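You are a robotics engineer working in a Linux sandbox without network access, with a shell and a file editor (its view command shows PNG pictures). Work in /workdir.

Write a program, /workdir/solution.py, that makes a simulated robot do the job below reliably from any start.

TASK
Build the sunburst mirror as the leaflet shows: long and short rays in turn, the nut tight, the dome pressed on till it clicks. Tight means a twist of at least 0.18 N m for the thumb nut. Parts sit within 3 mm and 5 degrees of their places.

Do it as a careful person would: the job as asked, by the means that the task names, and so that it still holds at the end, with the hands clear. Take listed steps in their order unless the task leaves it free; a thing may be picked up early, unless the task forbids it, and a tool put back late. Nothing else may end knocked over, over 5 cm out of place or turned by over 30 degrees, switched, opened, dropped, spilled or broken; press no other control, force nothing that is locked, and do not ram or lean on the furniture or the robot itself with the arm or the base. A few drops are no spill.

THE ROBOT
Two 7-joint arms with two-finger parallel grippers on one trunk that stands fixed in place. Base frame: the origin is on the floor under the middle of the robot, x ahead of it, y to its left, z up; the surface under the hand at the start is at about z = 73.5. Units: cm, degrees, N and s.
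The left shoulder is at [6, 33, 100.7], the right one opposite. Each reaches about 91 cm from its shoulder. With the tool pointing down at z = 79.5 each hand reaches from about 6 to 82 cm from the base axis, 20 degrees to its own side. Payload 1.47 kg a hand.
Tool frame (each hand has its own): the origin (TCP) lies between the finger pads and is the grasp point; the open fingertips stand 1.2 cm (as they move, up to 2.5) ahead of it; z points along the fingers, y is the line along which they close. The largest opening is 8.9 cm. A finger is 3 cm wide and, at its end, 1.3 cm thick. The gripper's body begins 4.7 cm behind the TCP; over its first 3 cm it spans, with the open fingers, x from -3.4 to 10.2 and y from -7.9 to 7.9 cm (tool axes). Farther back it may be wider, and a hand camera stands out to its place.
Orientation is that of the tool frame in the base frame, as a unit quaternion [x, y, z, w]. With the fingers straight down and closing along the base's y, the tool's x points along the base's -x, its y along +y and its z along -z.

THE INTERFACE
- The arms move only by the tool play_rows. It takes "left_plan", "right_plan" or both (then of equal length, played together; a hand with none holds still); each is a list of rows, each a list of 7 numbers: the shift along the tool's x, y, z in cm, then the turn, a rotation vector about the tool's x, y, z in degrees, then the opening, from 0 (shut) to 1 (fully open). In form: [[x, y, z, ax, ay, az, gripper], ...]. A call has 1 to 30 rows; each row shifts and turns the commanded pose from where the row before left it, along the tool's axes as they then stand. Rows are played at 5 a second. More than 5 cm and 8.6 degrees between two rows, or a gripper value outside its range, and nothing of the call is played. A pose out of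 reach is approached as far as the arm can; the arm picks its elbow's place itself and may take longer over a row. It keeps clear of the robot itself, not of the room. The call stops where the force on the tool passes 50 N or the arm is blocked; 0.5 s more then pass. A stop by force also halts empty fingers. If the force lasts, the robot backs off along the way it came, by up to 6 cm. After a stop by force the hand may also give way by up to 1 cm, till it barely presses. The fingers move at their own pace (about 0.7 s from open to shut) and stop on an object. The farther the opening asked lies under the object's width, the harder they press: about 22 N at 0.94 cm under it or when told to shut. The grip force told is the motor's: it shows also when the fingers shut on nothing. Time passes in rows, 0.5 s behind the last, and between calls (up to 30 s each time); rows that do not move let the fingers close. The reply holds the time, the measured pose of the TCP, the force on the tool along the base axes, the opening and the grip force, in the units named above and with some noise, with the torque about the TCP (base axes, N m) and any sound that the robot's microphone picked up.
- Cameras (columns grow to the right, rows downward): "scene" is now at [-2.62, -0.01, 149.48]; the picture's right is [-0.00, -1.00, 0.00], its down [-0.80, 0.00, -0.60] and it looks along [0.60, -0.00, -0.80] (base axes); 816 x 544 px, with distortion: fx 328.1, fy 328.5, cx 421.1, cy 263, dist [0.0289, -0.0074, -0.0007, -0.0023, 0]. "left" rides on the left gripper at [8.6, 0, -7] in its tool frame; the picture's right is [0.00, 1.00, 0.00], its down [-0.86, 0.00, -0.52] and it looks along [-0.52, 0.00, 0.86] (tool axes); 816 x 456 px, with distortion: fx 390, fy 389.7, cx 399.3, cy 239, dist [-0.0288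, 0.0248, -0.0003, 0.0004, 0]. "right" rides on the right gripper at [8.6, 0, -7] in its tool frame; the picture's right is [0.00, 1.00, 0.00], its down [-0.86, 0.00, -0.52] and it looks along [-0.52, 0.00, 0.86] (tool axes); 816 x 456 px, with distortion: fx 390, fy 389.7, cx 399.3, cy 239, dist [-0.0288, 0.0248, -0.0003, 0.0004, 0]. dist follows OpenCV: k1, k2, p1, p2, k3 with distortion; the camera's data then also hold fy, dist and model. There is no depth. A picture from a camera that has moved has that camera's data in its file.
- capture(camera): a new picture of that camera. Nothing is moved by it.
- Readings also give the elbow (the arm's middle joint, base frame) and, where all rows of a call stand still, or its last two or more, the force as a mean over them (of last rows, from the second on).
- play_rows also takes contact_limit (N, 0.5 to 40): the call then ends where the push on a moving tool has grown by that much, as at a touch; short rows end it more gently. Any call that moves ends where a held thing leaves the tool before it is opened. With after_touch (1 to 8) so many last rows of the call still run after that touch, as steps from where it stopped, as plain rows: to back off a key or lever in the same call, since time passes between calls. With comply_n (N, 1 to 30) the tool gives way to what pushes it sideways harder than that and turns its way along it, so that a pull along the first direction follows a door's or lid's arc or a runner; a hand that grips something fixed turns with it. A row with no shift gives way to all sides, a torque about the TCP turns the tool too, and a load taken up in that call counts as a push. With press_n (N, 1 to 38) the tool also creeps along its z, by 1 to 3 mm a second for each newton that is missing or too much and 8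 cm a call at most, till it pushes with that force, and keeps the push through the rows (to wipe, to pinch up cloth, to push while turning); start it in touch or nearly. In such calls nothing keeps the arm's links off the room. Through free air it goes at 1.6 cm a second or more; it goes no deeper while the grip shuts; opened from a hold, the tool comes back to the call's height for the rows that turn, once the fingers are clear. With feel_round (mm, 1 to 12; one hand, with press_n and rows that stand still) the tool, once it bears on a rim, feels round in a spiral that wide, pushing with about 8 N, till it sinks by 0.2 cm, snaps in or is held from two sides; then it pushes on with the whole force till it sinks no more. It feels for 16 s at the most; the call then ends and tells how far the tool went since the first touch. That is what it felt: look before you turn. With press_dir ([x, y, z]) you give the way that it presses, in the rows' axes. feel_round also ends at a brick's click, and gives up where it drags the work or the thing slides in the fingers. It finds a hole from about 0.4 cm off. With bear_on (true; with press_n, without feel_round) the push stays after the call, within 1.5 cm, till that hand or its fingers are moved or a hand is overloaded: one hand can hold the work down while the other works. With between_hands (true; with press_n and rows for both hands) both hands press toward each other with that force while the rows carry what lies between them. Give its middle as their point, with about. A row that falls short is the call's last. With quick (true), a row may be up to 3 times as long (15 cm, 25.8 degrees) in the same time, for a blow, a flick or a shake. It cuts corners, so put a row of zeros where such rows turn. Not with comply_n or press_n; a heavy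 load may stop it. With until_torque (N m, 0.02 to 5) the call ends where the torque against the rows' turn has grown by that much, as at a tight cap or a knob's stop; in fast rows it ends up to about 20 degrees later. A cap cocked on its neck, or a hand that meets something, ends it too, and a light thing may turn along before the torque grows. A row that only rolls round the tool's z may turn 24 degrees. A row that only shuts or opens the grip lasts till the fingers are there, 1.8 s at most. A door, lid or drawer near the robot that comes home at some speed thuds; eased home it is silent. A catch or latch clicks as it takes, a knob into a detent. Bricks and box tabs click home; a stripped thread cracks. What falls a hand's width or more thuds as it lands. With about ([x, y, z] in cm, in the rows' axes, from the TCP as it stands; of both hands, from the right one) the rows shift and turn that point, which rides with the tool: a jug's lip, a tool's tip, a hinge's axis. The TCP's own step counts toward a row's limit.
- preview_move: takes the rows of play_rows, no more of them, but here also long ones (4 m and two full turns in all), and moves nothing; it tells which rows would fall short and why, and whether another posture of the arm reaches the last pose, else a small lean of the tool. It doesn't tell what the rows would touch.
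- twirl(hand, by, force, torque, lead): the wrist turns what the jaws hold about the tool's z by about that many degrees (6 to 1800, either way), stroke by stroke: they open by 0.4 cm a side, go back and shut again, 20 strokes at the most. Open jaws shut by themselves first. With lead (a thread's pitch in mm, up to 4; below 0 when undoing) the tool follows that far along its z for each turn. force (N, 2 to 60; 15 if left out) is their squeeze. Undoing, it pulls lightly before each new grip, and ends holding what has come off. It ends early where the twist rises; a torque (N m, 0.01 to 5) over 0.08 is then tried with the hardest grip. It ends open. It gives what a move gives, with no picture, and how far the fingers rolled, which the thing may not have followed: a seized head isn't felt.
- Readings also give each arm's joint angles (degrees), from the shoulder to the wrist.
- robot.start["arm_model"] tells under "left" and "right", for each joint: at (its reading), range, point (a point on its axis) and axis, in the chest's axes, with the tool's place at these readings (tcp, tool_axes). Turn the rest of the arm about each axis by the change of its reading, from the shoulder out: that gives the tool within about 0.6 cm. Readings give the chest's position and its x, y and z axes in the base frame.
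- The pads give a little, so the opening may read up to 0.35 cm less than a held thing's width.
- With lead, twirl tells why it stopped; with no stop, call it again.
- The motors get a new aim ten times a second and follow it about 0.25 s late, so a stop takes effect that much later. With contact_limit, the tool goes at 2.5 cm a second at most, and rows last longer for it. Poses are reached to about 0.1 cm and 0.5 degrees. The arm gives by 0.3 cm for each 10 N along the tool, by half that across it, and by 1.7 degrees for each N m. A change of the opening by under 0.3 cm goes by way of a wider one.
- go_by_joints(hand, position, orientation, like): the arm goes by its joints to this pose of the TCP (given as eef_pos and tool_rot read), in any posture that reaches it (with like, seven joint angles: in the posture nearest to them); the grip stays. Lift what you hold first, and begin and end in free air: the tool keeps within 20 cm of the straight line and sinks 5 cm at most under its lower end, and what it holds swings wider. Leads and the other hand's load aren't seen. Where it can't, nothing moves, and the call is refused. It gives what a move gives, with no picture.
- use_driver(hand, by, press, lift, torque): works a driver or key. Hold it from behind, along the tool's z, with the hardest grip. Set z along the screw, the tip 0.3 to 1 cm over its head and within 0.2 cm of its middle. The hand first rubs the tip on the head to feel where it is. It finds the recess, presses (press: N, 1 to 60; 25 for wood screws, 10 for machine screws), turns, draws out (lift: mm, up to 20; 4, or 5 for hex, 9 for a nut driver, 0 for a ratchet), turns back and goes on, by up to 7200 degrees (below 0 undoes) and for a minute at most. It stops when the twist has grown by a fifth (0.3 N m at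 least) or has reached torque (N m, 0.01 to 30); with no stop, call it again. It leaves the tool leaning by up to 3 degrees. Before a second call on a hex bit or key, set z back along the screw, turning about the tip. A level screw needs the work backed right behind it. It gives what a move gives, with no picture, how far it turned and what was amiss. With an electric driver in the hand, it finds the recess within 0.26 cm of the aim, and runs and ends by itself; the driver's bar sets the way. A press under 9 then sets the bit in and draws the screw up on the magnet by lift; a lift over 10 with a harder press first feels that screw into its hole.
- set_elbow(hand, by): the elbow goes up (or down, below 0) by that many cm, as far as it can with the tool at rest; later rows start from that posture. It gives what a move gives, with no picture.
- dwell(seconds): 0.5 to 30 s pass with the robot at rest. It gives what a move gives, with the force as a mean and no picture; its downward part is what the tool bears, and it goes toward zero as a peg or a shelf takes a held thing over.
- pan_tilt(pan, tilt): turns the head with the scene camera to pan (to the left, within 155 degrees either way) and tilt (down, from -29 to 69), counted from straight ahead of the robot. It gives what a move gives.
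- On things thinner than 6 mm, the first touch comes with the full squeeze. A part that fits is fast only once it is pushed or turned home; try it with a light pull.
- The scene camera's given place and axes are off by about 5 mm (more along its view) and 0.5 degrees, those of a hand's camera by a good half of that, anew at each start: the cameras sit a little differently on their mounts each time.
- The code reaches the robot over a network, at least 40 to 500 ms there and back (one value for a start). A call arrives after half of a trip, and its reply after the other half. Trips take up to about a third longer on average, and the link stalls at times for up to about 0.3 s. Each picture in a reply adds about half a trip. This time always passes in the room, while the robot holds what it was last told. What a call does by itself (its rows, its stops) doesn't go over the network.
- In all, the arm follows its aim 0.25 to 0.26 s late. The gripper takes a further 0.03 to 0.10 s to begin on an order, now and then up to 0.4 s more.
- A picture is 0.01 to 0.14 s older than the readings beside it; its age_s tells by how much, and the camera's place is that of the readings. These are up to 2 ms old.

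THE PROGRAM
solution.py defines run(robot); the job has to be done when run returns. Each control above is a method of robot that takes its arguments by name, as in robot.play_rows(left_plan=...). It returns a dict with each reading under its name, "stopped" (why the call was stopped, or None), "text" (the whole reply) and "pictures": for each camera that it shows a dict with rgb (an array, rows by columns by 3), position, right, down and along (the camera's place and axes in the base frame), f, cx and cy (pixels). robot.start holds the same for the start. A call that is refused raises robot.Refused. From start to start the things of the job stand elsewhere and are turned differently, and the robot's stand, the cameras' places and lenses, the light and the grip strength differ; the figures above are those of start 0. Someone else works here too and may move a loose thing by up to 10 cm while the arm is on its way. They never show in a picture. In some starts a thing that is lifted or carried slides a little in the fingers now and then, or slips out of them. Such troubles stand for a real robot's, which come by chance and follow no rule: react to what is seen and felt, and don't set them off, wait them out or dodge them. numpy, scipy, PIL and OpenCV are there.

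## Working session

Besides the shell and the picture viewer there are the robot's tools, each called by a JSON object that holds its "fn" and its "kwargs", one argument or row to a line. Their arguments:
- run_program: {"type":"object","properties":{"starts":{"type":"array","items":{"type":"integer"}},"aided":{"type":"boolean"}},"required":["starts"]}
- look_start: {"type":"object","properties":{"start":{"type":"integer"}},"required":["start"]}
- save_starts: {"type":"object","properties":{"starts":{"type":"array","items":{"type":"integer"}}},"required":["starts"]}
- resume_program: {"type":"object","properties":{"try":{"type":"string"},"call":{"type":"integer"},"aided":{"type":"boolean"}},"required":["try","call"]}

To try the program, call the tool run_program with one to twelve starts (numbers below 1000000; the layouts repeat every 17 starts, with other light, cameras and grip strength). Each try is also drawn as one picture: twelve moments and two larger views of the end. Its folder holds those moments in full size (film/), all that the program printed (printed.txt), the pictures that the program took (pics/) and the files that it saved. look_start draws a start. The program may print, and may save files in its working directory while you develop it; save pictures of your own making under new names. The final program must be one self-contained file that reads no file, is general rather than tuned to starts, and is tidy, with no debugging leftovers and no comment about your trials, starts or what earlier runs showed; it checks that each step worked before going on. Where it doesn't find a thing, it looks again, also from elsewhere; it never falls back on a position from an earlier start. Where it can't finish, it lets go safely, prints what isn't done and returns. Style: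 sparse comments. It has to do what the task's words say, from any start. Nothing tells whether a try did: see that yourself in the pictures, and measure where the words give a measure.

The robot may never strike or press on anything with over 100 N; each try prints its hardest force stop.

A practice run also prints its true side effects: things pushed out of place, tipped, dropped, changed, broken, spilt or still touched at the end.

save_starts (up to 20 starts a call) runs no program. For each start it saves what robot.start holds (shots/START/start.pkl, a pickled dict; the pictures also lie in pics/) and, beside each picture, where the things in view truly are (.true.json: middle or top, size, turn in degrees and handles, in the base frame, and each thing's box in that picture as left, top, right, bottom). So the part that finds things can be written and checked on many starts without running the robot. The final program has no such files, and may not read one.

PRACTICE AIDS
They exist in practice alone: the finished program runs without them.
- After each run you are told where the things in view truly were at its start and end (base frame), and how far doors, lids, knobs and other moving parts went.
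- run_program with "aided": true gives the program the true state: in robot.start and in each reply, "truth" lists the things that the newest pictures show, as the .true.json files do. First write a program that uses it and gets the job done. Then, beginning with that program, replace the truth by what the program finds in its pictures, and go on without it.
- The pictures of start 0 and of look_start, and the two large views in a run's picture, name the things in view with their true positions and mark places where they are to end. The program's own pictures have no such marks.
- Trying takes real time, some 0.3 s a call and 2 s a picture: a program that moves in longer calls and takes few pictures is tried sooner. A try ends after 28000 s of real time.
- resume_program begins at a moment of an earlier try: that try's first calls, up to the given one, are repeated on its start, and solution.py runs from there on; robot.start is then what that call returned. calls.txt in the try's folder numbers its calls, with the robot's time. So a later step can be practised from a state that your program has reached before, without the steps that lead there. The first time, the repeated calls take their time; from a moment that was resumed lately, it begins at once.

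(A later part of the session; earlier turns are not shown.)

```bash
cd /workdir; cat dev/src/f_plan.py
```

```text
# ---------------------------------------------------------------- planning

@dataclass
class Hold:
    depth: float                  # from the TCP down to the part's underside
    wide: float                   # openings: to come down with, to let go with, asked for and read while holding
    narrow: float
    asked: float
    held: float


HOLD = {"long": Hold(2.78, 3.5, 2.7, 0, 2.1), "short": Hold(2.78, 3.1, 2.25, 0, 1.66),
        "nut": Hold(2.65, 4.4, 3.9, 0, 2.97), "dome": Hold(3.2, 6.9, 6.25, 0, 5.46),
        "bezel": Hold(2.64, 5.3, 5.3, 7.1, 7.1), "hub": Hold(4.1, 2.8, 2.0, 0, 0.75)}
ALONGS = {"long": (0.5, -0.5, -1.5, 1.5, 2.5, 3.5, 4.2), "short": (-0.7, 0.1, -1.8, 0.9), "nut": (0, 1, -1)}   # off the usual grip
CARRY = 3.4                       # a load's underside is kept this far above the table
CHECK_VIEWS = ((-100, 6, 3, 0), (-50, 13, 1, 4), (0, 5, 3, 0), (50, 11, 2, -4), (100, 6, 3, 0))   # twist, up, ahead, aside
NUT_GRIP = TABLE + 4.6            # the height of a TCP that turns the nut
ELBOW_ROOM = 2.3                  # left between parts, so that the fingers still get at them


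@dataclass
class Grip:
    """How a hand holds a part: the tool's yaw against the part's, and the part's place in the tool frame."""
    arm: Arm
    kind: str
    turn: float
    offset: np.ndarray
    fallen: bool = False
    opening: float = 0.0

    def pose_for(self, part):
        pose = Pose(at(part.xy, part.z), part.yaw + self.turn)
        return pose.shifted(-pose.axes @ self.offset)

    def leaning(self, part, middle, direction, angle):
        """The pose that holds the part's middle at a point, with the fingers leaning toward a heading."""
        pose = Pose(middle, part.yaw + self.turn, lean(direction, angle))
        return pose.shifted(-pose.axes @ (self.offset - part.height / 2 * UP))

    def part_at(self, pose):
        p = pose.p + pose.axes @ self.offset
        return Part(self.kind, p[:2], pose.yaw - self.turn, p[2])


@dataclass
class Catch:
    """A way to drag a part: the opening before and during the drag, and the headings it works for."""
    arm: Arm
    pose: Pose
    gap: float
    asked: float
    courses: object
    cost: float


class Planner:
    """Chooses grips, places and ways from what is known of the scene."""

    def __init__(self, arms):
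        self.arms = arms
        self.scene = Scene()
        self.failures = []
        self.current = None

    @property
    def hub(self):
        if self.scene.hub is None:
            raise Trouble("the hub is not found")
        return self.scene.hub

    def other(self, arm):
        return self.arms[arm is self.arms[0]]

    def allows(self, arm, pose, gap, without=(), load=None, room=0.1, spare=0.0):
        return arm.reaches(pose, spare) and self.scene.room(pose, gap, without, load) > room

    def viewpoint(self, arm, pose, gap, height=7.0):
        """A pose from which the camera sees what lies at this one."""
        spots = (pose.shifted(-pose.axes @ (ahead, 0, height)) for ahead in (2.5, 1, 4, -0.5))
        return next((spot for spot in spots if self.allows(arm, spot, gap)), None)

    def check_poses(self, arm):
        """Poses that show the hub from all sides."""
        poses = []
        for twist, height, ahead, aside in CHECK_VIEWS:
            yaw = arm.azimuth(self.hub.xy) + 180 + twist
            spots = (Pose(at(self.hub.xy + ahead * unit(yaw) + aside * unit(yaw + 90), TABLE + 2.8 + height + up), yaw) for up in (0, 4))
            poses += [spot for spot in spots if self.allows(arm, spot, 4.0) and self.failed(arm, spot) < 2][:1]
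        return poses

    def to_calibrate(self):
        """An arm that can see the hub from more sides than its camera was calibrated from."""
        arms = (arm for arm in self.arms if self.scene.hub and arm.calibrated < len(CHECK_VIEWS))
        return next((arm for arm in arms if len(self.check_poses(arm)) > max(arm.calibrated, 2)), None)

    def approach_gap(self, part, pose):
        hold = HOLD[part.kind]
        gaps = [gap for gap in np.linspace(hold.wide, hold.narrow - 0.4 * (part.fallen and part.kind == "nut"), 3) if self.scene.room(pose, gap, [part]) > 0.1]
        return max(gaps, key=lambda gap: min(self.scene.room(pose, gap, [part]), (gap - hold.narrow) / 2 + 0.3), default=None)

    def failed(self, arm, pose):
        return sum(name == arm.name and length(p.p - pose.p) < 1.5 and abs(wrap(p.yaw - pose.yaw)) < 20
                   for name, p in self.failures)

    def strain(self, arm, pose):
        """A cost that grows toward the limits of an arm's reach, and where it has failed before."""
        return (max(length(pose.p[:2] - arm.shoulder[:2]) - 55, 0) / 8 + (arm.twist(pose) / 120) ** 4
                + 3 * self.failed(arm, pose))

    def grips(self, part, alongs=None):
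        """The ways to take a part as (cost, grip), the best first."""
        options = []
        turns = (0, 180) if part.kind in RAYS else range(0, 360, 15)
        lifts = (0, 0.3, 0.6) if part.propped else (0.5,) if part.roll and part.kind == "nut" else (0,)
        alongs = alongs or (ALONGS.get(part.kind, (0,)) if part.fallen else (0,))
        for arm, turn, along, lift in itertools.product(self.arms, turns, alongs, lifts):
            ahead = along * unit(turn)[0] if part.kind in RAYS else along
            depth = HOLD[part.kind].depth + max(lift + ahead * unit(turn)[0] * np.sin(np.radians(part.pitch)), TABLE - part.z)
            grip = Grip(arm, part.kind, turn, np.array([ahead, 0, depth]), part.fallen)
            pose = grip.pose_for(part)
            gap = arm.reaches(pose) and self.failed(arm, pose) < 3 and self.approach_gap(part, pose)
            if gap and self.viewpoint(arm, pose, gap):
                options.append((self.strain(arm, pose) + lift + abs(along) / 4 - min(self.scene.room(pose, gap, [part]), 1), grip))
        return sorted(options, key=lambda option: option[0])

    def free_slots(self, kind):
        slots = self.hub.slots
        first = next(iter(slots), None)
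        return [slot for slot in range(12) if slot not in slots
                and (first is None or ((slot - first) % 2 == 0) == (slots[first] == kind))]

    def crowding(self, target, moved_part, gap=ELBOW_ROOM):
        """The loose parts that are too close to a place."""
        return [part for part in self.scene.parts if part.kind != "hub" and part is not moved_part and target.gap_to(part) < gap]

    def fits_slot(self, grip, hub, slot, without):
        pose, gap = grip.pose_for(hub.seat(grip.kind, slot)), HOLD[grip.kind].narrow
        return (self.allows(grip.arm, pose, gap, without, spare=1.0)
                and self.viewpoint(grip.arm, Pose(at(hub.xy, pose.p[2]), pose.yaw), gap, 5.5) is not None)

    def insertion(self, kind, current):
        """The best ray to put in next, its grip and its slot."""
        hub, options = self.hub, []
        for ray in self.scene.of_kind(kind):
            for (cost, grip), slot in itertools.product(self.grips(ray), self.free_slots(kind)):
                pose = grip.pose_for(hub.seat(kind, slot))
                cost += self.strain(grip.arm, pose) + length(ray.xy - hub.xy) / 15 + 2 * (grip.arm is not current)
                options.append((cost + 0.5 * (grip.turn != 0) + length(ray.xy - pose.p[:2]) / 30, ray, grip, slot))
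        options.sort(key=lambda option: option[0])
        return next(((ray, grip, slot) for _, ray, grip, slot in options
                     if self.fits_slot(grip, hub, slot, [hub, ray]) and not self.crowding(hub.seat(kind, slot), ray)), None)

    def reach_map(self, arm):
        return np.linalg.norm(GRID - arm.shoulder[:2], axis=-1)

    def site(self):
        """The nearest place where the finished mirror has room and both hands can work on it, unless the hub is at one."""
        scene, hub = self.scene, self.hub
        reach = np.array([self.reach_map(arm) for arm in self.arms])
        slack = np.min([scene.inside - 12, scene.from_tall - 18, scene.from_things - 15, 62 - reach.max(0), reach.min(0) - 34], 0)
        grips = [Grip(arm, "long", turn, HOLD["long"].depth * UP) for arm in self.arms for turn in (0, 180)]

        def workable(xy):
            return all(any(self.fits_slot(grip, replace(hub, xy=xy), slot, scene.parts) for grip in grips) for slot in range(12))

        if lookup(slack, hub.xy) > min(0, slack.max() - 2) and workable(hub.xy):
            return None
        cost = (np.linalg.norm(GRID - hub.xy, axis=-1) + 20 * np.maximum(2 - slack, 0))[::3, ::3].ravel()
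        sites = GRID[::3, ::3].reshape(-1, 2)[np.argsort(cost)[:100]]
        site = next((xy for xy in sites if workable(xy)), sites[0])
        return site if length(site - hub.xy) > 1.5 else None

    def parking(self, grip, near, site, moved_part=None, shared=False):
        """A free place for a part, off the site, where the hand (or each hand) can take it again either way round."""
        scene, arm = self.scene, grip.arm
        pieces = scene.pieces([moved_part])
        free = np.min([scene.inside, scene.from_things, np.linalg.norm(GRID - site, axis=-1) - 14.5]
                      + [piece.distance(GRID) for piece in pieces], 0)
        reach = self.reach_map(arm)
        cost = np.linalg.norm(GRID - near, axis=-1) + 2 * np.maximum(16 - scene.from_tall, 0)
        cost += 2 * np.maximum(7 - scene.inside, 0) + np.maximum(reach - 58, 0)
        if shared:
            cost += 10 * np.maximum(np.max([self.reach_map(each) for each in self.arms], 0) - 66, 0)
        usable = (free > ELBOW_ROOM + 1) & (reach > 28) & (reach < 66) & (np.linalg.norm(GRID - near, axis=-1) > 3 * bool(moved_part))
        usable[1::2] = usable[:, 1::2] = False
        for xy in GRID[usable][np.argsort(cost[usable])]:
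            azimuth = np.mean([each.azimuth(xy) for each in (self.arms if shared else [arm])])
            for twist in (90, -90, 75, -75, 105, -105) if shared else (90, -90, 60, -60, 120, -120):
                spot = Part(grip.kind, xy, azimuth + 180 + twist - grip.turn)
                pose, gap = grip.pose_for(spot), HOLD[grip.kind].wide
                if (lookup(free, spot.rim()).min() > ELBOW_ROOM + 0.4 and not self.failed(arm, pose)
                        and self.allows(arm, pose, gap, [moved_part], room=0.5) and self.viewpoint(arm, pose, gap)):
                    return spot
        return None

    def handover(self, grip, part):
        """How to pass a part to the other hand so that a ray turns by a quarter and a round part by half: that hand's grip and both poses."""
        giver, taker, options = grip.arm, self.other(grip.arm), []
        depth = HOLD[part.kind].depth + 0.3 * (part.kind == "nut")
        if part.kind in RAYS:
            angle, height, along = 45, 6.5, grip.offset[0] * unit(grip.turn)[0] - 3.5
            rolls, spin, turns = {1: (1,), 2: (1, -1), 3: (-1,)}[part.roll], 0, (0, 180)
        else:
            angle, height, along = 90, 20, 0
            rolls, spin, turns = (2,), grip.turn, (grip.turn + 90, grip.turn - 90)
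        for x, y, slant, roll, turn in itertools.product((38, 44, 50, 56), range(-15, 16, 6), (-25, 0, 25), rolls, turns):
            direction, middle = slant - 90 * giver.side, np.array([x, y, TABLE + height])
            held = replace(part, yaw=direction - 90 * roll - spin)
            taking = Grip(taker, part.kind, turn, np.array([along * unit(turn)[0], 0, depth]), True)
            give = grip.leaning(held, middle, direction, angle)
            take = taking.leaning(replace(held, roll=part.roll - roll), middle, direction + 180, angle)
            if all(self.allows(arm, pose.backed(back), 3.6, spare=3) for arm, pose in ((giver, give), (taker, take)) for back in (0, 6)):
                cost = self.strain(giver, give) + self.strain(taker, take) + abs(slant) / 50 + abs(x - 46) / 20 + abs(y) / 20
                options.append((cost - min(length(middle[:2] - self.scene.hub_model.xy), 16) / 8, taking, give, take))
        return min(options, key=lambda option: option[0])[1:] if options else None

    def way(self, arm, goal):
        """Poses that lead round the things on the table to a goal."""
        start, grip = arm.aim, arm.grip
        low = TABLE + CARRY + (grip.offset[2] if grip else 3)
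        for z, back in itertools.product((low, TABLE + 14, HIGH), (0, 5, 10, 16)):
            first, last = start.height(max(z, start.p[2], goal.p[2])), goal.height(max(z, goal.p[2], min(start.p[2], TABLE + 14)))
            poses = [first, *(pose.shifted((-np.clip(pose.p[0] - 26, 0, back), 0, 0)) for pose in (first, last)), last]
            twists = [arm.twist_now()] + [arm.twist(pose) for pose in poses[1:]]
            steps = [step for a, b, twist in zip(poses, poses[1:], twists) for step in arm.course(a, b, twist, 2.0)]
            loads = [grip and grip.part_at(step) for step in steps]
            if all(self.scene.room(step, max(arm.gap, arm.opening), load=load) > 0 and length(step.p[:2] - arm.shoulder[:2]) > 20
                   and arm.stretch(step) < arm.SPAN + 1 and (load is None or back == 0 or lookup(self.scene.inside, load.xy) > 2)
                   for step, load in zip(steps, loads)):
                return poses + [goal]
        raise Trouble("no free way")

    def leaning(self, tip, direction, angle, yaw, gap=0.0):
        """The pose of fingers that lean toward a heading, with the middle of their lowest edge at a point."""
        pose = Pose(tip, yaw, lean(direction, angle))
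        corners = np.array(list(itertools.product((-1.5, 1.5), (-1.3, 1.3), [tip_ahead(gap)]))) @ pose.axes.T
        return pose.shifted(-corners[corners[:, 2] < corners[:, 2].min() + 0.05].mean(0))

    def catches(self, arm, part):
        """Leaning fingers reach farther, and under overhangs: they pinch the part, hook behind it or press on its top."""
        hold, azimuth = HOLD[part.kind], arm.azimuth(part.xy)
        middle = part.xy + {"long": 0.3, "short": -0.9}.get(part.kind, 0) * unit(part.yaw)
        for angle in (15, 25, 40):
            def pose(xy, z, gap):
                return self.leaning(at(xy, part.z + z), direction, angle, direction + 180, gap)

            for direction in part.yaw + np.array([0, 180]) if part.kind in RAYS else azimuth + np.arange(-60, 61, 20):
                place = pose(part.xy - 0.4 * unit(direction), hold.depth - tip_ahead(hold.held), hold.held)
                yield Catch(arm, place, hold.wide, hold.asked, range(0, 360, 20), 0)
                yield Catch(arm, place, hold.narrow, hold.asked, range(0, 360, 20), 1)
            for direction in part.yaw + np.array([90, -90]) if part.kind in RAYS else ():
                behind, gap = 1.6 + 1.1 * np.tan(np.radians(angle)), 2.5 if part.kind == "long" else 1.0
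                yield Catch(arm, pose(middle + behind * unit(direction), 0.35, gap), gap, gap, direction + np.arange(156, 205, 12), 0.5)
                yield Catch(arm, pose(middle + 0.5 * unit(direction), 1.4, 0), 0, 0, direction + np.arange(120, 241, 30), 12)

    def dragging(self, part):
        """The catch and the shift that bring a part to where it can be taken."""
        scene = self.scene
        free = np.min([scene.inside - 1.5, scene.from_things] + [other.distance(GRID) for other in scene.pieces([part])], 0)
        rim = part.rim()
        least = min(lookup(free, rim).min() - 0.3, 0.5)

        def lack(shift):
            xy = part.xy + shift
            return (max(min(length(xy - arm.shoulder[:2]) for arm in self.arms) - 66, 0) + max(14 - lookup(scene.from_tall, xy), 0) / 2
                    + max(ELBOW_ROOM + 0.5 - lookup(free, rim + shift).min(), 0))

        options = []
        for catch in (catch for arm in self.arms for catch in self.catches(arm, part)):
            arm, pose, gap = catch.arm, catch.pose, catch.gap
            if (self.failed(arm, pose) > 1 or not all(self.allows(arm, pose.raised(up), gap, [part], spare=0.5) for up in (0, 2.5))
                    or not self.viewpoint(arm, pose, max(gap, 4.0))):
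                continue
            for course in catch.courses:
                for distance in range(1, 17):
                    shift = distance * unit(course)
                    if lookup(free, rim + shift).min() < least or not self.allows(arm, pose.shifted(at(shift, 0)), gap, [part]):
                        break
                    if distance >= 3:
                        cost = catch.cost + length(pose.tilt) / 40 + 2 * self.failed(arm, pose) + 0.5 * (arm is not self.current)
                        options.append((cost + lack(shift) + distance / 10, catch, shift))
        options.sort(key=lambda option: option[0])
        options = [(catch, shift) for cost, catch, shift in options if cost < options[0][0] + 6]
        _, firsts = np.unique([np.round(shift / 1.5) @ (1, 100) for _, shift in options], return_index=True)
        freeing = (options[i] for i in sorted(firsts)[:40] if self.frees(part, options[i][1]))
        return next(itertools.chain(freeing, options), None)

    def frees(self, part, shift):
        """Whether a part could be taken after this shift."""
        home, part.xy = part.xy, part.xy + shift
        grips = self.grips(part)
        part.xy = home
        return bool(grips)

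    def pinning(self, arm, helper):
        """Where the helping hand comes from and presses on a long ray, and where the other one begins its turn."""
        hub, options = self.hub, []
        starts = [Pose(at(hub.xy, NUT_GRIP), arm.azimuth(hub.xy) + 180 + twist) for twist in range(-45, 136, 30)]
        starts = [start for start in starts if arm.reaches(start) and self.swing(arm, start) >= 80]
        slots = [slot for slot, kind in hub.slots.items()
                 if kind == "long" and abs(wrap(hub.yaw + 30 * slot + 180 - helper.azimuth(hub.xy))) < 75]
        for slot, angle, turn in itertools.product(slots, (20, 35, 50), (0, 90, 180, 270)):
            inward = hub.yaw + 30 * slot + 180
            pin = self.leaning(at(hub.xy - 11.5 * unit(inward), TABLE + 1.4), inward, angle, inward + turn)
            outside = pin.shifted(at(-6 * unit(inward), 5))
            folded = length((helper.wrist(outside) - helper.shoulder)[:2])
            if folded < 20 or not self.allows(helper, pin, 0, [hub], spare=2):
                continue
            for start in starts:
                hands = min(hands_apart(Pose(start.p, start.yaw - turned), pin) for turned in (0, 25, 50, 75))
                arms = np.linalg.norm(arm.forearm(start)[:, None] - helper.forearm(pin), axis=-1).min()
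                if hands > 1.5 and arms > 14:
                    cost = self.strain(helper, pin) + self.strain(arm, start) + angle / 30 - min(hands, 4) / 2 - min(arms, 24) / 8
                    options.append((cost + max(28 - folded, 0) / 2, outside, pin, start))
        return min(options, key=lambda option: option[0])[1:] if options else None

    def swing(self, arm, pose):
        """How far the hand can turn the nut from this pose, up to 200 degrees."""
        for angle in range(20, 201, 20):
            if not self.allows(arm, Pose(pose.p, pose.yaw - angle), HOLD["nut"].wide, [self.hub]):
                return angle - 20
        return 200
```

```bash
cd /workdir; cat dev/src/g_job.py
```

```text
# ---------------------------------------------------------------- the job

SURVEY = ((46, 48), (65, 35), (46, 22), (63, 9), (48, -4))
TIGHT = 0.27                      # N m


class Builder(Planner):
    def __init__(self, robot):
        self.robot, self.readings = robot, dict(robot.start)
        super().__init__([Arm(robot, name, self.readings) for name in ("left", "right")])
        self.surveys = 0
        self.rays_checked = self.snug = self.tight = self.clicked = False

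    def travel(self, arm, goal):
        arm.go(*self.way(arm, goal))

    def park(self, arm):
        if length(arm.aim.p - arm.park.p) > 1:
            arm.move(arm.aim.height(max(HIGH, arm.aim.p[2])), arm.park)
            arm.unwind(arm.park)

    def use(self, arm):
        """Makes an arm ready for work, with the other one out of its way."""
        self.park(self.other(arm))
        if abs(arm.joints[2]) > 40 or self.readings[arm.name + "_elbow"][2] < 108:
            self.park(arm)
        self.current = arm
        return arm

    def survey(self):
        """Looks over the whole table, each time from other places."""
        for arm in self.arms:
            self.park(arm)
            arm.set_gap(1.0)
        self.readings.update(self.robot.pan_tilt(pan=0, tilt=50))
        views = [View(self.robot.capture(camera="scene")["pictures"]["scene"])]
        shift = ((0, 0), (-6, 6), (2, -5))[self.surveys % 3]
        self.surveys += 1
        for arm in self.arms:
            yaw = -90 * arm.side
            for x, y in np.add(SURVEY, shift):
                arm.move(Pose([x, y * arm.side, HIGH + 1], yaw, lean(yaw, -20)))
                views.append(arm.picture())
            self.park(arm)
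        self.scene = Scene(self.scene.hub_model)
        self.scene.observe(*views)
        note("survey", [(p.kind, round(p.score, 2)) for p in self.scene.parts if p.score < 1.5], len(self.scene.parts))

    def look(self, arm, pose):
        if pose is None:
            raise Trouble("no place to look from")
        self.travel(arm, pose)
        view = arm.picture()
        if arm.grip:
            self.gauge(arm, view)
            view.cover(view.open, arm.grip.part_at(arm.pose), 0, 0.5)
        self.scene.observe(view)
        return view

    def sight(self, arm, part, pose, height=7.0):
        """Looks at a part from close by, and from farther up if it doesn't show. It must be where it was thought to be."""
        if part.fallen:
            self.travel(arm, pose.raised(5))
            return part
        for extra in (0, 3, 9):
            view = self.look(arm, self.viewpoint(arm, pose, max(arm.gap, arm.opening), height + extra))
            seen = self.scene.nearest(part, 15 if NEEDED[part.kind] == 1 else 2)
            if seen and seen.view is view:
                turned = wrap(seen.yaw - part.yaw, 360 if part.kind in RAYS or part.slots else 30)
                if length(seen.xy - part.xy) > 2 or (abs(turned) > 12 and (part.kind in RAYS or 0 < len(part.slots) < 12)):
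                    raise Trouble(f"the {part.kind} has been moved")
                seen.yaw = part.yaw + turned * (part.kind in RAYS or part.kind == "hub")
                note("sight", seen, truth=seen)
                return seen
        self.scene.forget(seen)
        raise Trouble(f"the {part.kind} is not where it was")

    def calibrate(self, arm):
        """Finds how the hand's camera really sits, from views of the hub on all sides."""
        hub, poses, views = self.hub, self.check_poses(arm), []
        self.failures += [(arm.name, pose) for pose in poses]
        self.use(arm).set_gap(4.0)
        for pose in poses:
            self.travel(arm, pose)
            views.append(arm.picture())
        mount = calibrate(views, hub)
        note("mount", arm.name, mount, len(views))
        self.scene.forget(hub)
        if mount is None:
            raise Trouble("the views of the hub don't agree")
        arm.mount, arm.calibrated = mount, len(views)
        del self.failures[-len(poses):]
        for view in {part.view for part in self.scene.parts if part.view and part.view.arm is arm} | set(views):
            view.remount(mount)
        self.scene.parts = [replace(part.view.fit(part, (7, 4, 3)), score=part.score) if part.view and part.view.arm is arm
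                            else part for part in self.scene.parts]
        self.scene.observe(views[-1])

    # ---- taking and putting down

    def holds(self, arm, view=None):
        """Whether the load is in the fingers. Of the bezel, which is held from inside, only a picture tells."""
        if arm.grip.kind != "bezel":
            return abs(arm.opening - arm.grip.opening) < 0.4
        bezel = arm.grip.part_at(arm.pose)
        washer = (view or arm.picture()).fit(replace(bezel, kind="washer", z=bezel.z + 0.2), (12, 8, 5, 3))
        note("washer", washer, washer.xy - bezel.xy, truth=bezel)
        return washer.score > 0.45 and length(washer.xy - bezel.xy) < 0.7

    def check_hold(self, arm, view=None):
        if not self.holds(arm, view):
            raise Trouble(f"the {arm.grip.kind} is not in the fingers")

    def pick(self, grip, part):
        arm, hold = self.use(grip.arm), HOLD[part.kind]
        pose = grip.pose_for(part)
        self.failures.append((arm.name, pose))
        arm.set_gap(max(hold.wide, 4.0))
        part = self.sight(arm, part, pose, 7.0 if arm.calibrated else 10.0)
        pose = grip.pose_for(part)
        gap = self.approach_gap(part, pose)
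        if gap is None:
            raise Trouble(f"no room for the fingers round the {part.kind}")
        arm.gap = gap
        arm.settle(pose.raised(2.6))
        if part.kind == "bezel":
            arm.lower(pose.p[2] - 0.4)
        else:
            arm.lower(pose.p[2], 4.0, 0.3)
        if arm.pose.p[2] > pose.p[2] + 0.4:
            self.scene.forget(part)
            raise Trouble(f"the fingers met something above the {part.kind}")
        arm.set_gap(hold.asked)
        note("grasp", arm.name, part, grip.turn, gap, arm.opening, arm.pose.p - pose.p)
        if not (1.2 if part.fallen and part.kind in RAYS else hold.held - 0.2) < arm.opening < hold.held + 0.4:
            arm.set_gap(gap)
            self.scene.forget(part)
            raise Trouble(f"the fingers missed the {part.kind}")
        ahead = 0 if part.kind == "bezel" else (part.xy - arm.pose.p[:2]) @ arm.pose.axes[:2, 0]
        grip.offset = np.array([ahead, 0, arm.pose.p[2] - part.z])
        arm.grip, grip.opening = grip, arm.opening
        self.scene.forget(part)
        arm.rise(CARRY + 0.2)
        self.check_hold(arm)
        self.failures.pop()

    def gauge(self, arm, view):
        """Sees whether the load is still there, and whether it has slid along the fingers."""
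        self.check_hold(arm, view)
        grip, along = arm.grip, unit(arm.pose.yaw)
        if grip.kind in ("bezel", "hub") or grip.fallen:
            return
        expected = grip.part_at(arm.pose)
        fits = [view.fit(replace(expected, xy=expected.xy + shift * along)) for shift in (0, -0.45, 0.45, -0.9, 0.9)]
        best = max(fits, key=lambda part: part.score)
        shift = (best.xy - expected.xy) @ along
        note("gauge", fits[0], (fits[0].xy - expected.xy) @ rot_z(arm.pose.yaw)[:2, :2], "best", best.score, shift, truth=expected)
        if abs(shift) > 0.35 and best.score > max(0.6, fits[0].score + 0.15 * (best is not fits[0]) - 0.01):
            grip.offset = grip.offset - (shift, 0, 0)
            note("SLID")

    def release(self, arm, lift=0.0):
        if lift:
            arm.rise(lift)
        arm.set_gap(HOLD[arm.grip.kind].narrow)
        arm.grip = None

    def put(self, arm, spot):
        """Sets the load down on the table."""
        grip = arm.grip
        pose = grip.pose_for(spot)
        self.failures.append((arm.name, pose))
        self.look(arm, self.viewpoint(arm, pose, arm.opening, 5.0))
        if self.crowding(spot, None, 1.0):
            raise Trouble("the place is taken")
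        arm.settle(pose.raised(CARRY))
        arm.lower(pose.p[2] - 0.15, step=0.3)
        self.release(arm, 0.4 * (spot.kind == "bezel"))
        arm.rise(4)
        self.failures.pop()
        if grip.fallen:
            return self.look_round(arm, spot.xy, spot.kind)
        if spot.kind == "hub":
            self.scene.set_hub(spot)
        else:
            self.scene.parts.append(spot)
        self.sight(arm, spot, pose)

    def roll_over(self, part):
        """Turns a part that lies on its side or its back, from hand to hand."""
        along = 0 if part.kind not in RAYS else 1.4 if part.roll % 2 else 0.8
        grip = next((grip for _, grip in self.grips(part, (along,)) if self.handover(grip, part)), None)
        if grip is None:
            return self.set_aside([part], self.scene.hub_model.xy, shared=True)
        self.pick(grip, part)
        plan, gap = self.handover(grip, part), max(HOLD[part.kind].wide, 3.6)
        if plan is None:
            raise Trouble(f"no room to pass the {part.kind} over")
        taking, give, take = plan
        giver, taker = grip.arm, taking.arm
        self.failures.append((giver.name, give))
        self.travel(giver, give)
        giver.settle(give)
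        self.check_hold(giver)
        taker.set_gap(gap)
        try:
            self.travel(taker, take.backed(6))
            taker.settle(take.backed(3))
            taker.go(taker.aim.backed(-3), step=0.3, contact_limit=4)
            taker.set_gap(0)
            note("handover", giver.name, giver.pose.p - give.p, taker.pose.p - take.p, giver.opening, taker.opening, self.readings[taker.name + "_ft_force"], giver.joints, taker.joints)
            if not 1.2 < taker.opening < HOLD[part.kind].held + 0.4:
                raise Trouble(f"the other hand missed the {part.kind}")
            taking.opening = taker.opening
            giver.grip, taker.grip, self.current = None, taking, taker
        finally:
            empty = self.other(self.current)
            empty.set_gap(gap)
            empty.move(empty.aim.backed(6), step=1.0)
            self.park(empty)
        self.failures.pop()
        self.put_away(taker)

    def put_away(self, arm):
        grip, place = arm.grip, (arm.pose.p[:2], self.scene.hub_model.xy)
        spot = (grip.fallen and self.parking(grip, *place, shared=True)) or self.parking(grip, *place)
        if spot is None:
            raise Trouble(f"no place for the {grip.kind}")
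        self.put(arm, spot)

    def set_aside(self, parts, site, shared=False):
        """Carries one of these parts to a free place, or drags one to where it can be taken, or makes room for that."""
        neighbours = [other for part in parts for other in self.crowding(part, part, 7.0)]
        for group in (parts, neighbours):
            for part in group:
                for _, grip in (self.grips(part) or self.grips(part, ALONGS.get(part.kind)))[:4]:
                    spot = self.parking(grip, part.xy, site, part, shared and group is parts)
                    if spot:
                        self.pick(grip, part)
                        return self.put(grip.arm, spot)
            if any(self.drag(part) for part in group):
                return None
        raise Trouble("the parts in question can't be moved")

    def drag(self, part):
        """Slides a part over the table into the open; returns whether there was a way to."""
        plan = self.dragging(part)
        if plan is None:
            return False
        catch, shift = plan
        arm = self.use(catch.arm)
        self.failures.append((arm.name, catch.pose))
        arm.set_gap(max(catch.gap, 4.0))
        seen = self.sight(arm, part, catch.pose)
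        pose = catch.pose.shifted(at(seen.xy - part.xy, 0))
        note("drag", seen, length(pose.tilt), catch.gap, catch.asked, shift)
        arm.gap = catch.gap
        arm.settle(pose.raised(2.5))
        arm.lower(pose.p[2] - 0.3 * (catch.gap == 0), 4.0, 0.3)
        if arm.pose.p[2] > pose.p[2] + 0.4:
            raise Trouble(f"the fingers met something above the {part.kind}")
        arm.set_gap(catch.asked)
        pressing = {} if catch.gap else {"press_n": 5, "press_dir": (-UP @ pose.axes).tolist()}
        arm.move(arm.aim.shifted(at(shift, 0)), step=0.5, **pressing or {"contact_limit": 12})
        note("dragged", arm.pose.p - pose.p, arm.opening, self.readings["stopped"], truth=replace(seen, xy=seen.xy + shift))
        arm.aim = arm.pose
        arm.set_gap(catch.gap)
        arm.go(arm.aim.shifted(at(-0.3 * shift / length(shift) * (catch.gap == catch.asked), 0.2)), arm.aim.raised(4), step=2.0)
        seen.xy = seen.xy + (arm.pose.p - pose.p)[:2] * (catch.gap > 0)
        if seen.fallen:
            self.scene.forget(seen)
        self.look_round(arm, seen.xy, seen.kind if seen.fallen else None)
        return True

    def views_round(self, arm, xy, twists):
        arm.set_gap(1.0)
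        for twist in twists[::-1] if arm.twist_now() > 0 else twists:
            yaw = arm.azimuth(xy) + 180 + twist
            spots = (Pose(at(xy + 1.5 * unit(yaw) - back * unit(arm.azimuth(xy)), TABLE + 17), yaw) for back in (0, 5, 10))
            spot = next((spot for spot in spots if self.allows(arm, spot, arm.gap)), None)
            try:
                if spot:
                    self.travel(arm, spot)
                    yield arm.picture()
            except Trouble:
                self.park(arm)

    def look_round(self, arm, xy, lost=None):
        """Looks at a place and its surroundings from all sides."""
        views = list(self.views_round(arm, xy, (-120, -60, 0, 60, 120)))
        self.scene.examine(views, xy, lost)

    def seek(self):
        """Looks for what is missing: all over the table, then closely at the hub and at every small thing."""
        self.survey()
        hub = self.hub
        for xy in [hub.xy] + sorted(self.scene.small_things(), key=lambda xy: length(xy - hub.xy))[:5]:
            if not self.scene.missing() or self.to_calibrate():
                return
            self.look_round(self.use(min(self.arms, key=lambda arm: length(xy - arm.shoulder[:2]))), xy)
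        if self.scene.missing():
            raise Trouble("not found: " + ", ".join(self.scene.missing()))

    # ---- the leaflet's steps

    def move_hub(self, site):
        hub = self.hub
        blockers = self.crowding(replace(hub, xy=site), hub)
        if blockers:
            return self.set_aside(blockers, site)
        for _, grip in self.grips(hub):
            spot = replace(hub, xy=site)
            pose = grip.pose_for(spot)
            if self.allows(grip.arm, pose, HOLD["hub"].wide, [hub]) and self.viewpoint(grip.arm, pose, 4.0):
                self.pick(grip, hub)
                return self.put(grip.arm, spot)
        if not self.drag(hub):
            raise Trouble("the hub can't be moved")

    def bring(self, arm, yaw, height):
        """Carries the load over the hub and sees where the hub is now."""
        hub = self.hub
        return self.sight(arm, hub, Pose(at(hub.xy, TABLE + arm.grip.offset[2]), yaw), height)
< truncated lines 326-338 >
...hub.seat(kind, slot)).yaw, 5.5).seat(kind, slot)
            if self.crowding(seat, None, 0.3):
                raise Trouble("something lies in the way of the slot")
            pose = grip.pose_for(seat)
            self.travel(arm, pose.raised(CARRY))
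            arm.settle(pose.raised(1.15))
            sunk = arm.sink(pose.p[2], 0.17)
            note("insert", slot, (arm.pose.p - pose.p) @ rot_z(seat.yaw), truth=seat)
            self.check_hold(arm)
            if sunk:
                break
        self.release(arm)
        arm.rise(3)
        self.check_seat(arm, kind, slot)
        self.failures.pop()

    def check_seat(self, arm, kind, slot):
        """Counts a ray as put in only if its tang feels flush with the hub and it is seen in its slot."""
        hub = self.hub
        tang = Pose(at(hub.xy + 4.2 * unit(hub.yaw + 30 * slot), TABLE + 1.4 + tip_ahead(0)), arm.aim.yaw)
        arm.gap = 0
        arm.go(tang.raised(1.5))
        flush = arm.sink(tang.p[2], 0.2)
        note("touch", arm.pose.p[2] - tang.p[2])
        arm.gap = 4.0
        self.scene.set_hub(replace(hub, slots={**hub.slots, slot: kind}))
        try:
            hub = self.sight(arm, self.hub, Pose(at(hub.xy, TABLE + 2.8), tang.yaw), 9)
            seat = hub.seat(kind, slot)
            ray = hub.view.fit(seat)
            note("seat", ray, (ray.xy - seat.xy) @ rot_z(seat.yaw)[:2, :2], ray.yaw - seat.yaw, truth=ray)
            if not flush or ray.score < 0.4 or length(ray.xy - seat.xy) > 0.35 or abs(ray.yaw - seat.yaw) > 4:
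                raise Trouble("the ray is not in its slot")
        except Trouble:
            del self.scene.hub_model.slots[slot]
            raise

    def check_rays(self):
        """Looks over all twelve slots once more before the bezel covers them."""
        arm, hub = self.use(self.current), self.hub
        views = list(self.views_round(arm, hub.xy, (-90, 0, 90)))
        for slot, kind in list(hub.slots.items()):
            seat = hub.seat(kind, slot)
            fits = [view.fit(seat) for view in views if view.shows(seat.edges()[:, :3]).mean() > 0.6]
            note("audit", slot, np.array([[ray.score, length(ray.xy - seat.xy)] for ray in fits]))
            if fits and not any(ray.score > 0.35 and length(ray.xy - seat.xy) < 0.5 for ray in fits):
                del hub.slots[slot]
        self.rays_checked = len(hub.slots) == 12
        if not self.rays_checked:
            raise Trouble("a ray is out of its slot")

    def take_for_stud(self, kind):
        """Picks up the part; returns the hand that holds it, or nothing if the part had to be moved first."""
        part, hub = self.scene.of_kind(kind)[0], self.hub
        grip = next((grip for _, grip in self.grips(part) if self.stud_yaw(grip.arm, kind) is not None), None)
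        if grip is None:
            return self.set_aside([part], hub.xy)
        self.pick(grip, part)
        return grip.arm

    def stud_yaw(self, arm, kind):
        hub = self.hub
        for twist in (100, 70, 40, 0) if kind == "nut" else (0, 30, -30, 60, -60, 90, -90):
            pose = Pose(at(hub.xy, TABLE + 4.5), arm.azimuth(hub.xy) + 180 + twist)
            if self.allows(arm, pose, HOLD[kind].wide, [hub], spare=1.0) and self.viewpoint(arm, pose, HOLD[kind].wide, 4):
                return pose.yaw
        return None

    def over_stud(self, arm, kind):
        """Brings the load just over the stud; returns the pose that would hold it in its place."""
        yaw = self.stud_yaw(arm, kind)
        if yaw is None:
            raise Trouble("the hand can't get at the stud")
        seat = replace(self.bring(arm, yaw, 6.5).seat(kind), yaw=yaw - arm.grip.turn)
        pose = arm.grip.pose_for(seat)
        arm.settle(pose.raised(TABLE + CARRY - seat.z))
        return pose

    def check_stud(self, arm, kind, height):
        """Counts a part as put on only if it is seen in the middle of the hub."""
        hub = self.hub
        self.scene.set_hub(replace(hub, stack=hub.stack + [kind]))
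        try:
            hub = self.sight(arm, self.hub, Pose(at(hub.xy, TABLE + 4), arm.aim.yaw))
            part = hub.view.fit(replace(hub.seat(kind), z=TABLE + height), (10, 6, 4, 3))
            note("stacked", part, part.xy - hub.xy, "z", hub.view.fit(part, rises=True).z - TABLE, truth=part)
            if part.score < 0.4 or length(part.xy - hub.xy) > 0.3:
                raise Trouble(f"the {kind} is not on the stud")
        except Trouble:
            self.scene.hub_model.stack.pop()
            raise

    def onto_stud(self, arm, kind, above, slack):
        for _ in range(3):
            pose = self.over_stud(arm, kind)
            sunk = arm.sink(pose.p[2] + above, slack)
            note("stud", arm.pose.p - pose.p, truth=self.hub.seat(kind))
            if sunk:
                return pose
        raise Trouble(f"the {kind} doesn't go onto the stud")

    def add_bezel(self):
        arm = self.take_for_stud("bezel")
        if arm:
            self.onto_stud(arm, "bezel", 0.0, 0.45)
            self.release(arm, 0.4)
            arm.rise(3)
            self.check_stud(arm, "bezel", SEAT_HEIGHT["bezel"])

    def stroke(self, arm, start, angle, pace, **options):
        """Grips the nut, turns it, lets go and turns back; returns the angle at which a twist stopped it, if one did."""
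        stopped = arm.play([[0] * 7] * 2 + [[0, 0, 0, 0, 0, pace, 0]] * int(angle / pace), **options)
        turned = wrap(start.yaw - arm.pose.yaw - 90) + 90
        note("stroke", stopped and stopped[:17], arm.pose.p, turned, self.readings[arm.name + "_torque"], arm.opening, truth=self.hub.seat("nut"))
        arm.set_gap(HOLD["nut"].wide)
        count = int(abs(turned) / 20) + 1
        arm.play([[0, 0, arm.pose.p[2] - start.p[2], 0, 0, 0, arm.gap]] + [[0, 0, 0, 0, 0, -turned / count, arm.gap]] * count)
        arm.aim = arm.pose
        arm.settle(Pose(at(arm.pose.p, start.p[2]), start.yaw))
        return turned if "torque" in (stopped or "") else None

    def add_nut(self):
        arm = self.take_for_stud("nut")
        if arm:
            seated = self.onto_stud(arm, "nut", 0.72, 0.11).p[2]
            arm.lower(seated + 0.1, 4.0, 0.15)
            note("thread", arm.pose.p[2] - seated, self.readings[arm.name + "_ft_force"])
            if arm.pose.p[2] < seated + 0.35:
                arm.grip.fallen = True
                arm.rise(3)
                raise Trouble("the nut slides down the stud: it may be upside down")
            arm.grip = None
            self.stroke(arm, arm.pose, self.swing(arm, arm.aim), 20, press_n=8)
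            arm.rise(3)
            self.check_stud(arm, "nut", 2.45)

    def over_nut(self):
        """Brings a hand to look at the nut; returns it and the pose that has the nut between its fingers."""
        arms = [arm for arm in self.arms if self.stud_yaw(arm, "nut") is not None]
        if not arms:
            raise Trouble("no hand gets at the nut")
        arm = self.use(self.current if self.current in arms else arms[0])
        arm.set_gap(HOLD["nut"].wide)
        pose = Pose(at(self.hub.xy, NUT_GRIP), self.stud_yaw(arm, "nut"))
        return arm, Pose(at(self.sight(arm, self.hub, pose).xy, NUT_GRIP), pose.yaw)

    def spin_nut(self):
        """Runs the nut down until it bears on the bezel."""
        arm, pose = self.over_nut()
        arm.settle(pose.raised(2))
        angle = self.swing(arm, pose)
        if arm.lower(NUT_GRIP) or angle < 60:
            raise Trouble("the fingers don't get round the nut")
        for _ in range(3200 // angle):
            if self.stroke(arm, pose, angle, 20, press_n=8, until_torque=0.12) is not None:
                break
        arm.rise(3)
        self.snug = True

    def tighten(self):
        """The last turn, with the other hand holding the work still."""
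        arm, _ = self.over_nut()
        helper = self.other(arm)
        plan = self.pinning(arm, helper)
        if plan is None:
            raise Trouble("the other hand finds no hold on the work")
        outside, pin, pose = plan
        self.failures.append((helper.name, pin))
        arm.go(pose.raised(2))
        arm.settle(pose.raised(2))
        helper.set_gap(0)
        stops = 0
        try:
            self.travel(helper, outside)
            helper.settle(pin.raised(1.5))
            if not helper.lower(pin.p[2] - 0.6):
                raise Trouble("the other hand found nothing to hold")
            if arm.lower(NUT_GRIP):
                raise Trouble("the fingers don't get round the nut")
            for _ in range(7):
                helper.play([[0] * 7] * 2, press_n=10, bear_on=True, press_dir=(-UP @ pin.axes).tolist())
                note("pin", helper.pose.p - pin.p, self.readings[helper.name + "_ft_force"], helper.joints, truth=self.hub)
                turned = self.stroke(arm, pose, 75, 3, until_torque=TIGHT)
                stops = 0 if turned is None else stops + 1
                if stops > 1 and turned < 15:
                    self.tight = True
                    break
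        finally:
            note("helper", self.readings["text"][:250] if not self.tight else "", helper.pose.p - pin.p, helper.joints, pin.p, pin.yaw, pin.tilt)
            arm.set_gap(HOLD["nut"].wide)
            arm.move(arm.aim.raised(3))
            helper.aim = helper.pose
            helper.move(helper.aim.raised(2), outside)
            self.park(helper)
        if not self.tight:
            self.snug = stops > 0
            raise Trouble("the nut doesn't come tight")
        self.failures.pop()

    def push(self, arm, **options):
        arm.play([[0] * 7] * 3, **options)
        arm.aim = arm.pose
        note("dome", arm.sounds, arm.pose.p[2] - TABLE, self.readings["stopped"])

    def add_dome(self):
        arm = self.take_for_stud("dome")
        if arm:
            pose = self.over_stud(arm, "dome")
            arm.sounds = ""
            arm.lower(pose.p[2] - 0.1, step=0.15)
            note("stud", arm.pose.p - pose.p, truth=self.hub.seat("dome"))
            self.check_hold(arm)
            for force in (12, 16, 20):
                self.push(arm, press_n=force, **{} if arm.heard_click else {"feel_round": 4})
                if arm.heard_click:
                    break
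            self.clicked = arm.heard_click
            self.release(arm)
            arm.rise(3)
            self.check_stud(arm, "dome", SEAT_HEIGHT["dome"])

    def press_dome(self):
        """Presses the dome home from above."""
        arm, hub = self.use(self.current), self.hub
        arm.set_gap(4.0)
        top = TABLE + SEAT_HEIGHT["dome"] + HEIGHT["dome"] + tip_ahead(0)
        pose = Pose(at(hub.xy, top), self.stud_yaw(arm, "dome"))
        pose = Pose(at(self.sight(arm, hub, pose).xy, top), pose.yaw)
        arm.gap = 0
        arm.settle(pose.raised(2))
        arm.lower(top - 0.3)
        self.push(arm, press_n=30)
        self.clicked = arm.heard_click or abs(arm.pose.p[2] - top) < 0.2
        arm.rise(3)
        if not self.clicked:
            self.hub.stack.pop()
            raise Trouble("the dome doesn't click")

    # ---- the whole

    def step(self):
        """Does the next thing that is due."""
        if self.to_calibrate():
            return self.calibrate(self.to_calibrate())
        fallen = max((part for part in self.scene.parts if part.fallen), key=lambda part: part.z, default=None)
        if fallen:
            return self.set_aside([fallen], self.scene.hub_model.xy, True) if fallen.propped else self.roll_over(fallen)
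        if self.scene.missing():
            return self.seek()
        hub = self.hub
        site = None if hub.slots else self.site()
        wedged = [] if hub.slots else [part for part in self.crowding(hub, hub, 16.0) if not self.grips(part)]
        if site is not None:
            self.move_hub(site)
        elif wedged:
            self.set_aside(wedged, hub.xy)
        elif len(hub.slots) < 12:
            self.add_ray("long" if list(hub.slots.values()).count("long") < 6 else "short")
        elif not self.rays_checked:
            self.check_rays()
        elif "bezel" not in hub.stack:
            self.add_bezel()
        elif "nut" not in hub.stack:
            self.add_nut()
        elif not self.snug:
            self.spin_nut()
        elif not self.tight:
            self.tighten()
        elif "dome" not in hub.stack:
            self.add_dome()
        else:
            self.press_dome()

    def recover(self, arm):
        """Puts down what the hand still holds, or else frees the fingers and looks round where it is."""
        if arm.grip and self.holds(arm):
            return self.put_away(arm)
        lost, xy = arm.grip and arm.grip.kind, arm.pose.p[:2]
        arm.grip = None
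        if arm.opening > arm.gap + 0.6:
            arm.lower(TABLE + 3, step=0.5)
            arm.set_gap(arm.opening + 1.2)
        arm.move(arm.aim.height(max(arm.aim.p[2], TABLE + 9)))
        self.look_round(arm, xy, lost)

    def withdraw(self, arm):
        """Lowers any load until it rests, lets go and leaves the table."""
        try:
            if arm.grip:
                arm.lower(TABLE + arm.grip.offset[2] - 0.2, step=0.5)
                self.release(arm)
            self.park(arm)
        except Trouble as trouble:
            print(trouble)

    def lift_off(self):
        for arm in self.arms:
            away = np.array([-4, 0, HIGH + 2 - arm.aim.p[2]])
            arm.follow([arm.aim.shifted(share * away) for share in np.linspace(0, 1, 3 + int(length(away) / 3))[1:]])
            arm.unwind(arm.park)

    def undone(self):
        """The steps that are still to do."""
        built = [piece.kind for piece in self.scene.hub_model.pieces()]
        steps = [f"{kind} ray" if kind in RAYS else kind for kind, count in NEEDED.items() for _ in range(count - built.count(kind))]
        return steps + ["tightening the nut"] * (not self.tight) + ["the dome's click"] * (not self.clicked)

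    def build(self):
        self.lift_off()
        fewest, setbacks, tries, troubled = np.inf, 0, 0, False
        while self.undone() and setbacks < 8 and tries < 25:
            try:
                if self.current and (troubled or self.current.grip):
                    troubled = False
                    self.recover(self.current)
                self.step()
            except Trouble as trouble:
                note("TROUBLE", trouble, self.readings["clock"], around(self.current))
                note(dump(self) or "")
                print(trouble)
                setbacks, troubled = setbacks + 1, True
            tries += 1
            if len(self.undone()) < fewest:
                fewest, setbacks, tries = len(self.undone()), 0, 0
        for arm in self.arms:
            self.withdraw(arm)
        if self.undone():
            print("Not done:", ", ".join(self.undone()))


def run(robot):
    Builder(robot).build()
```

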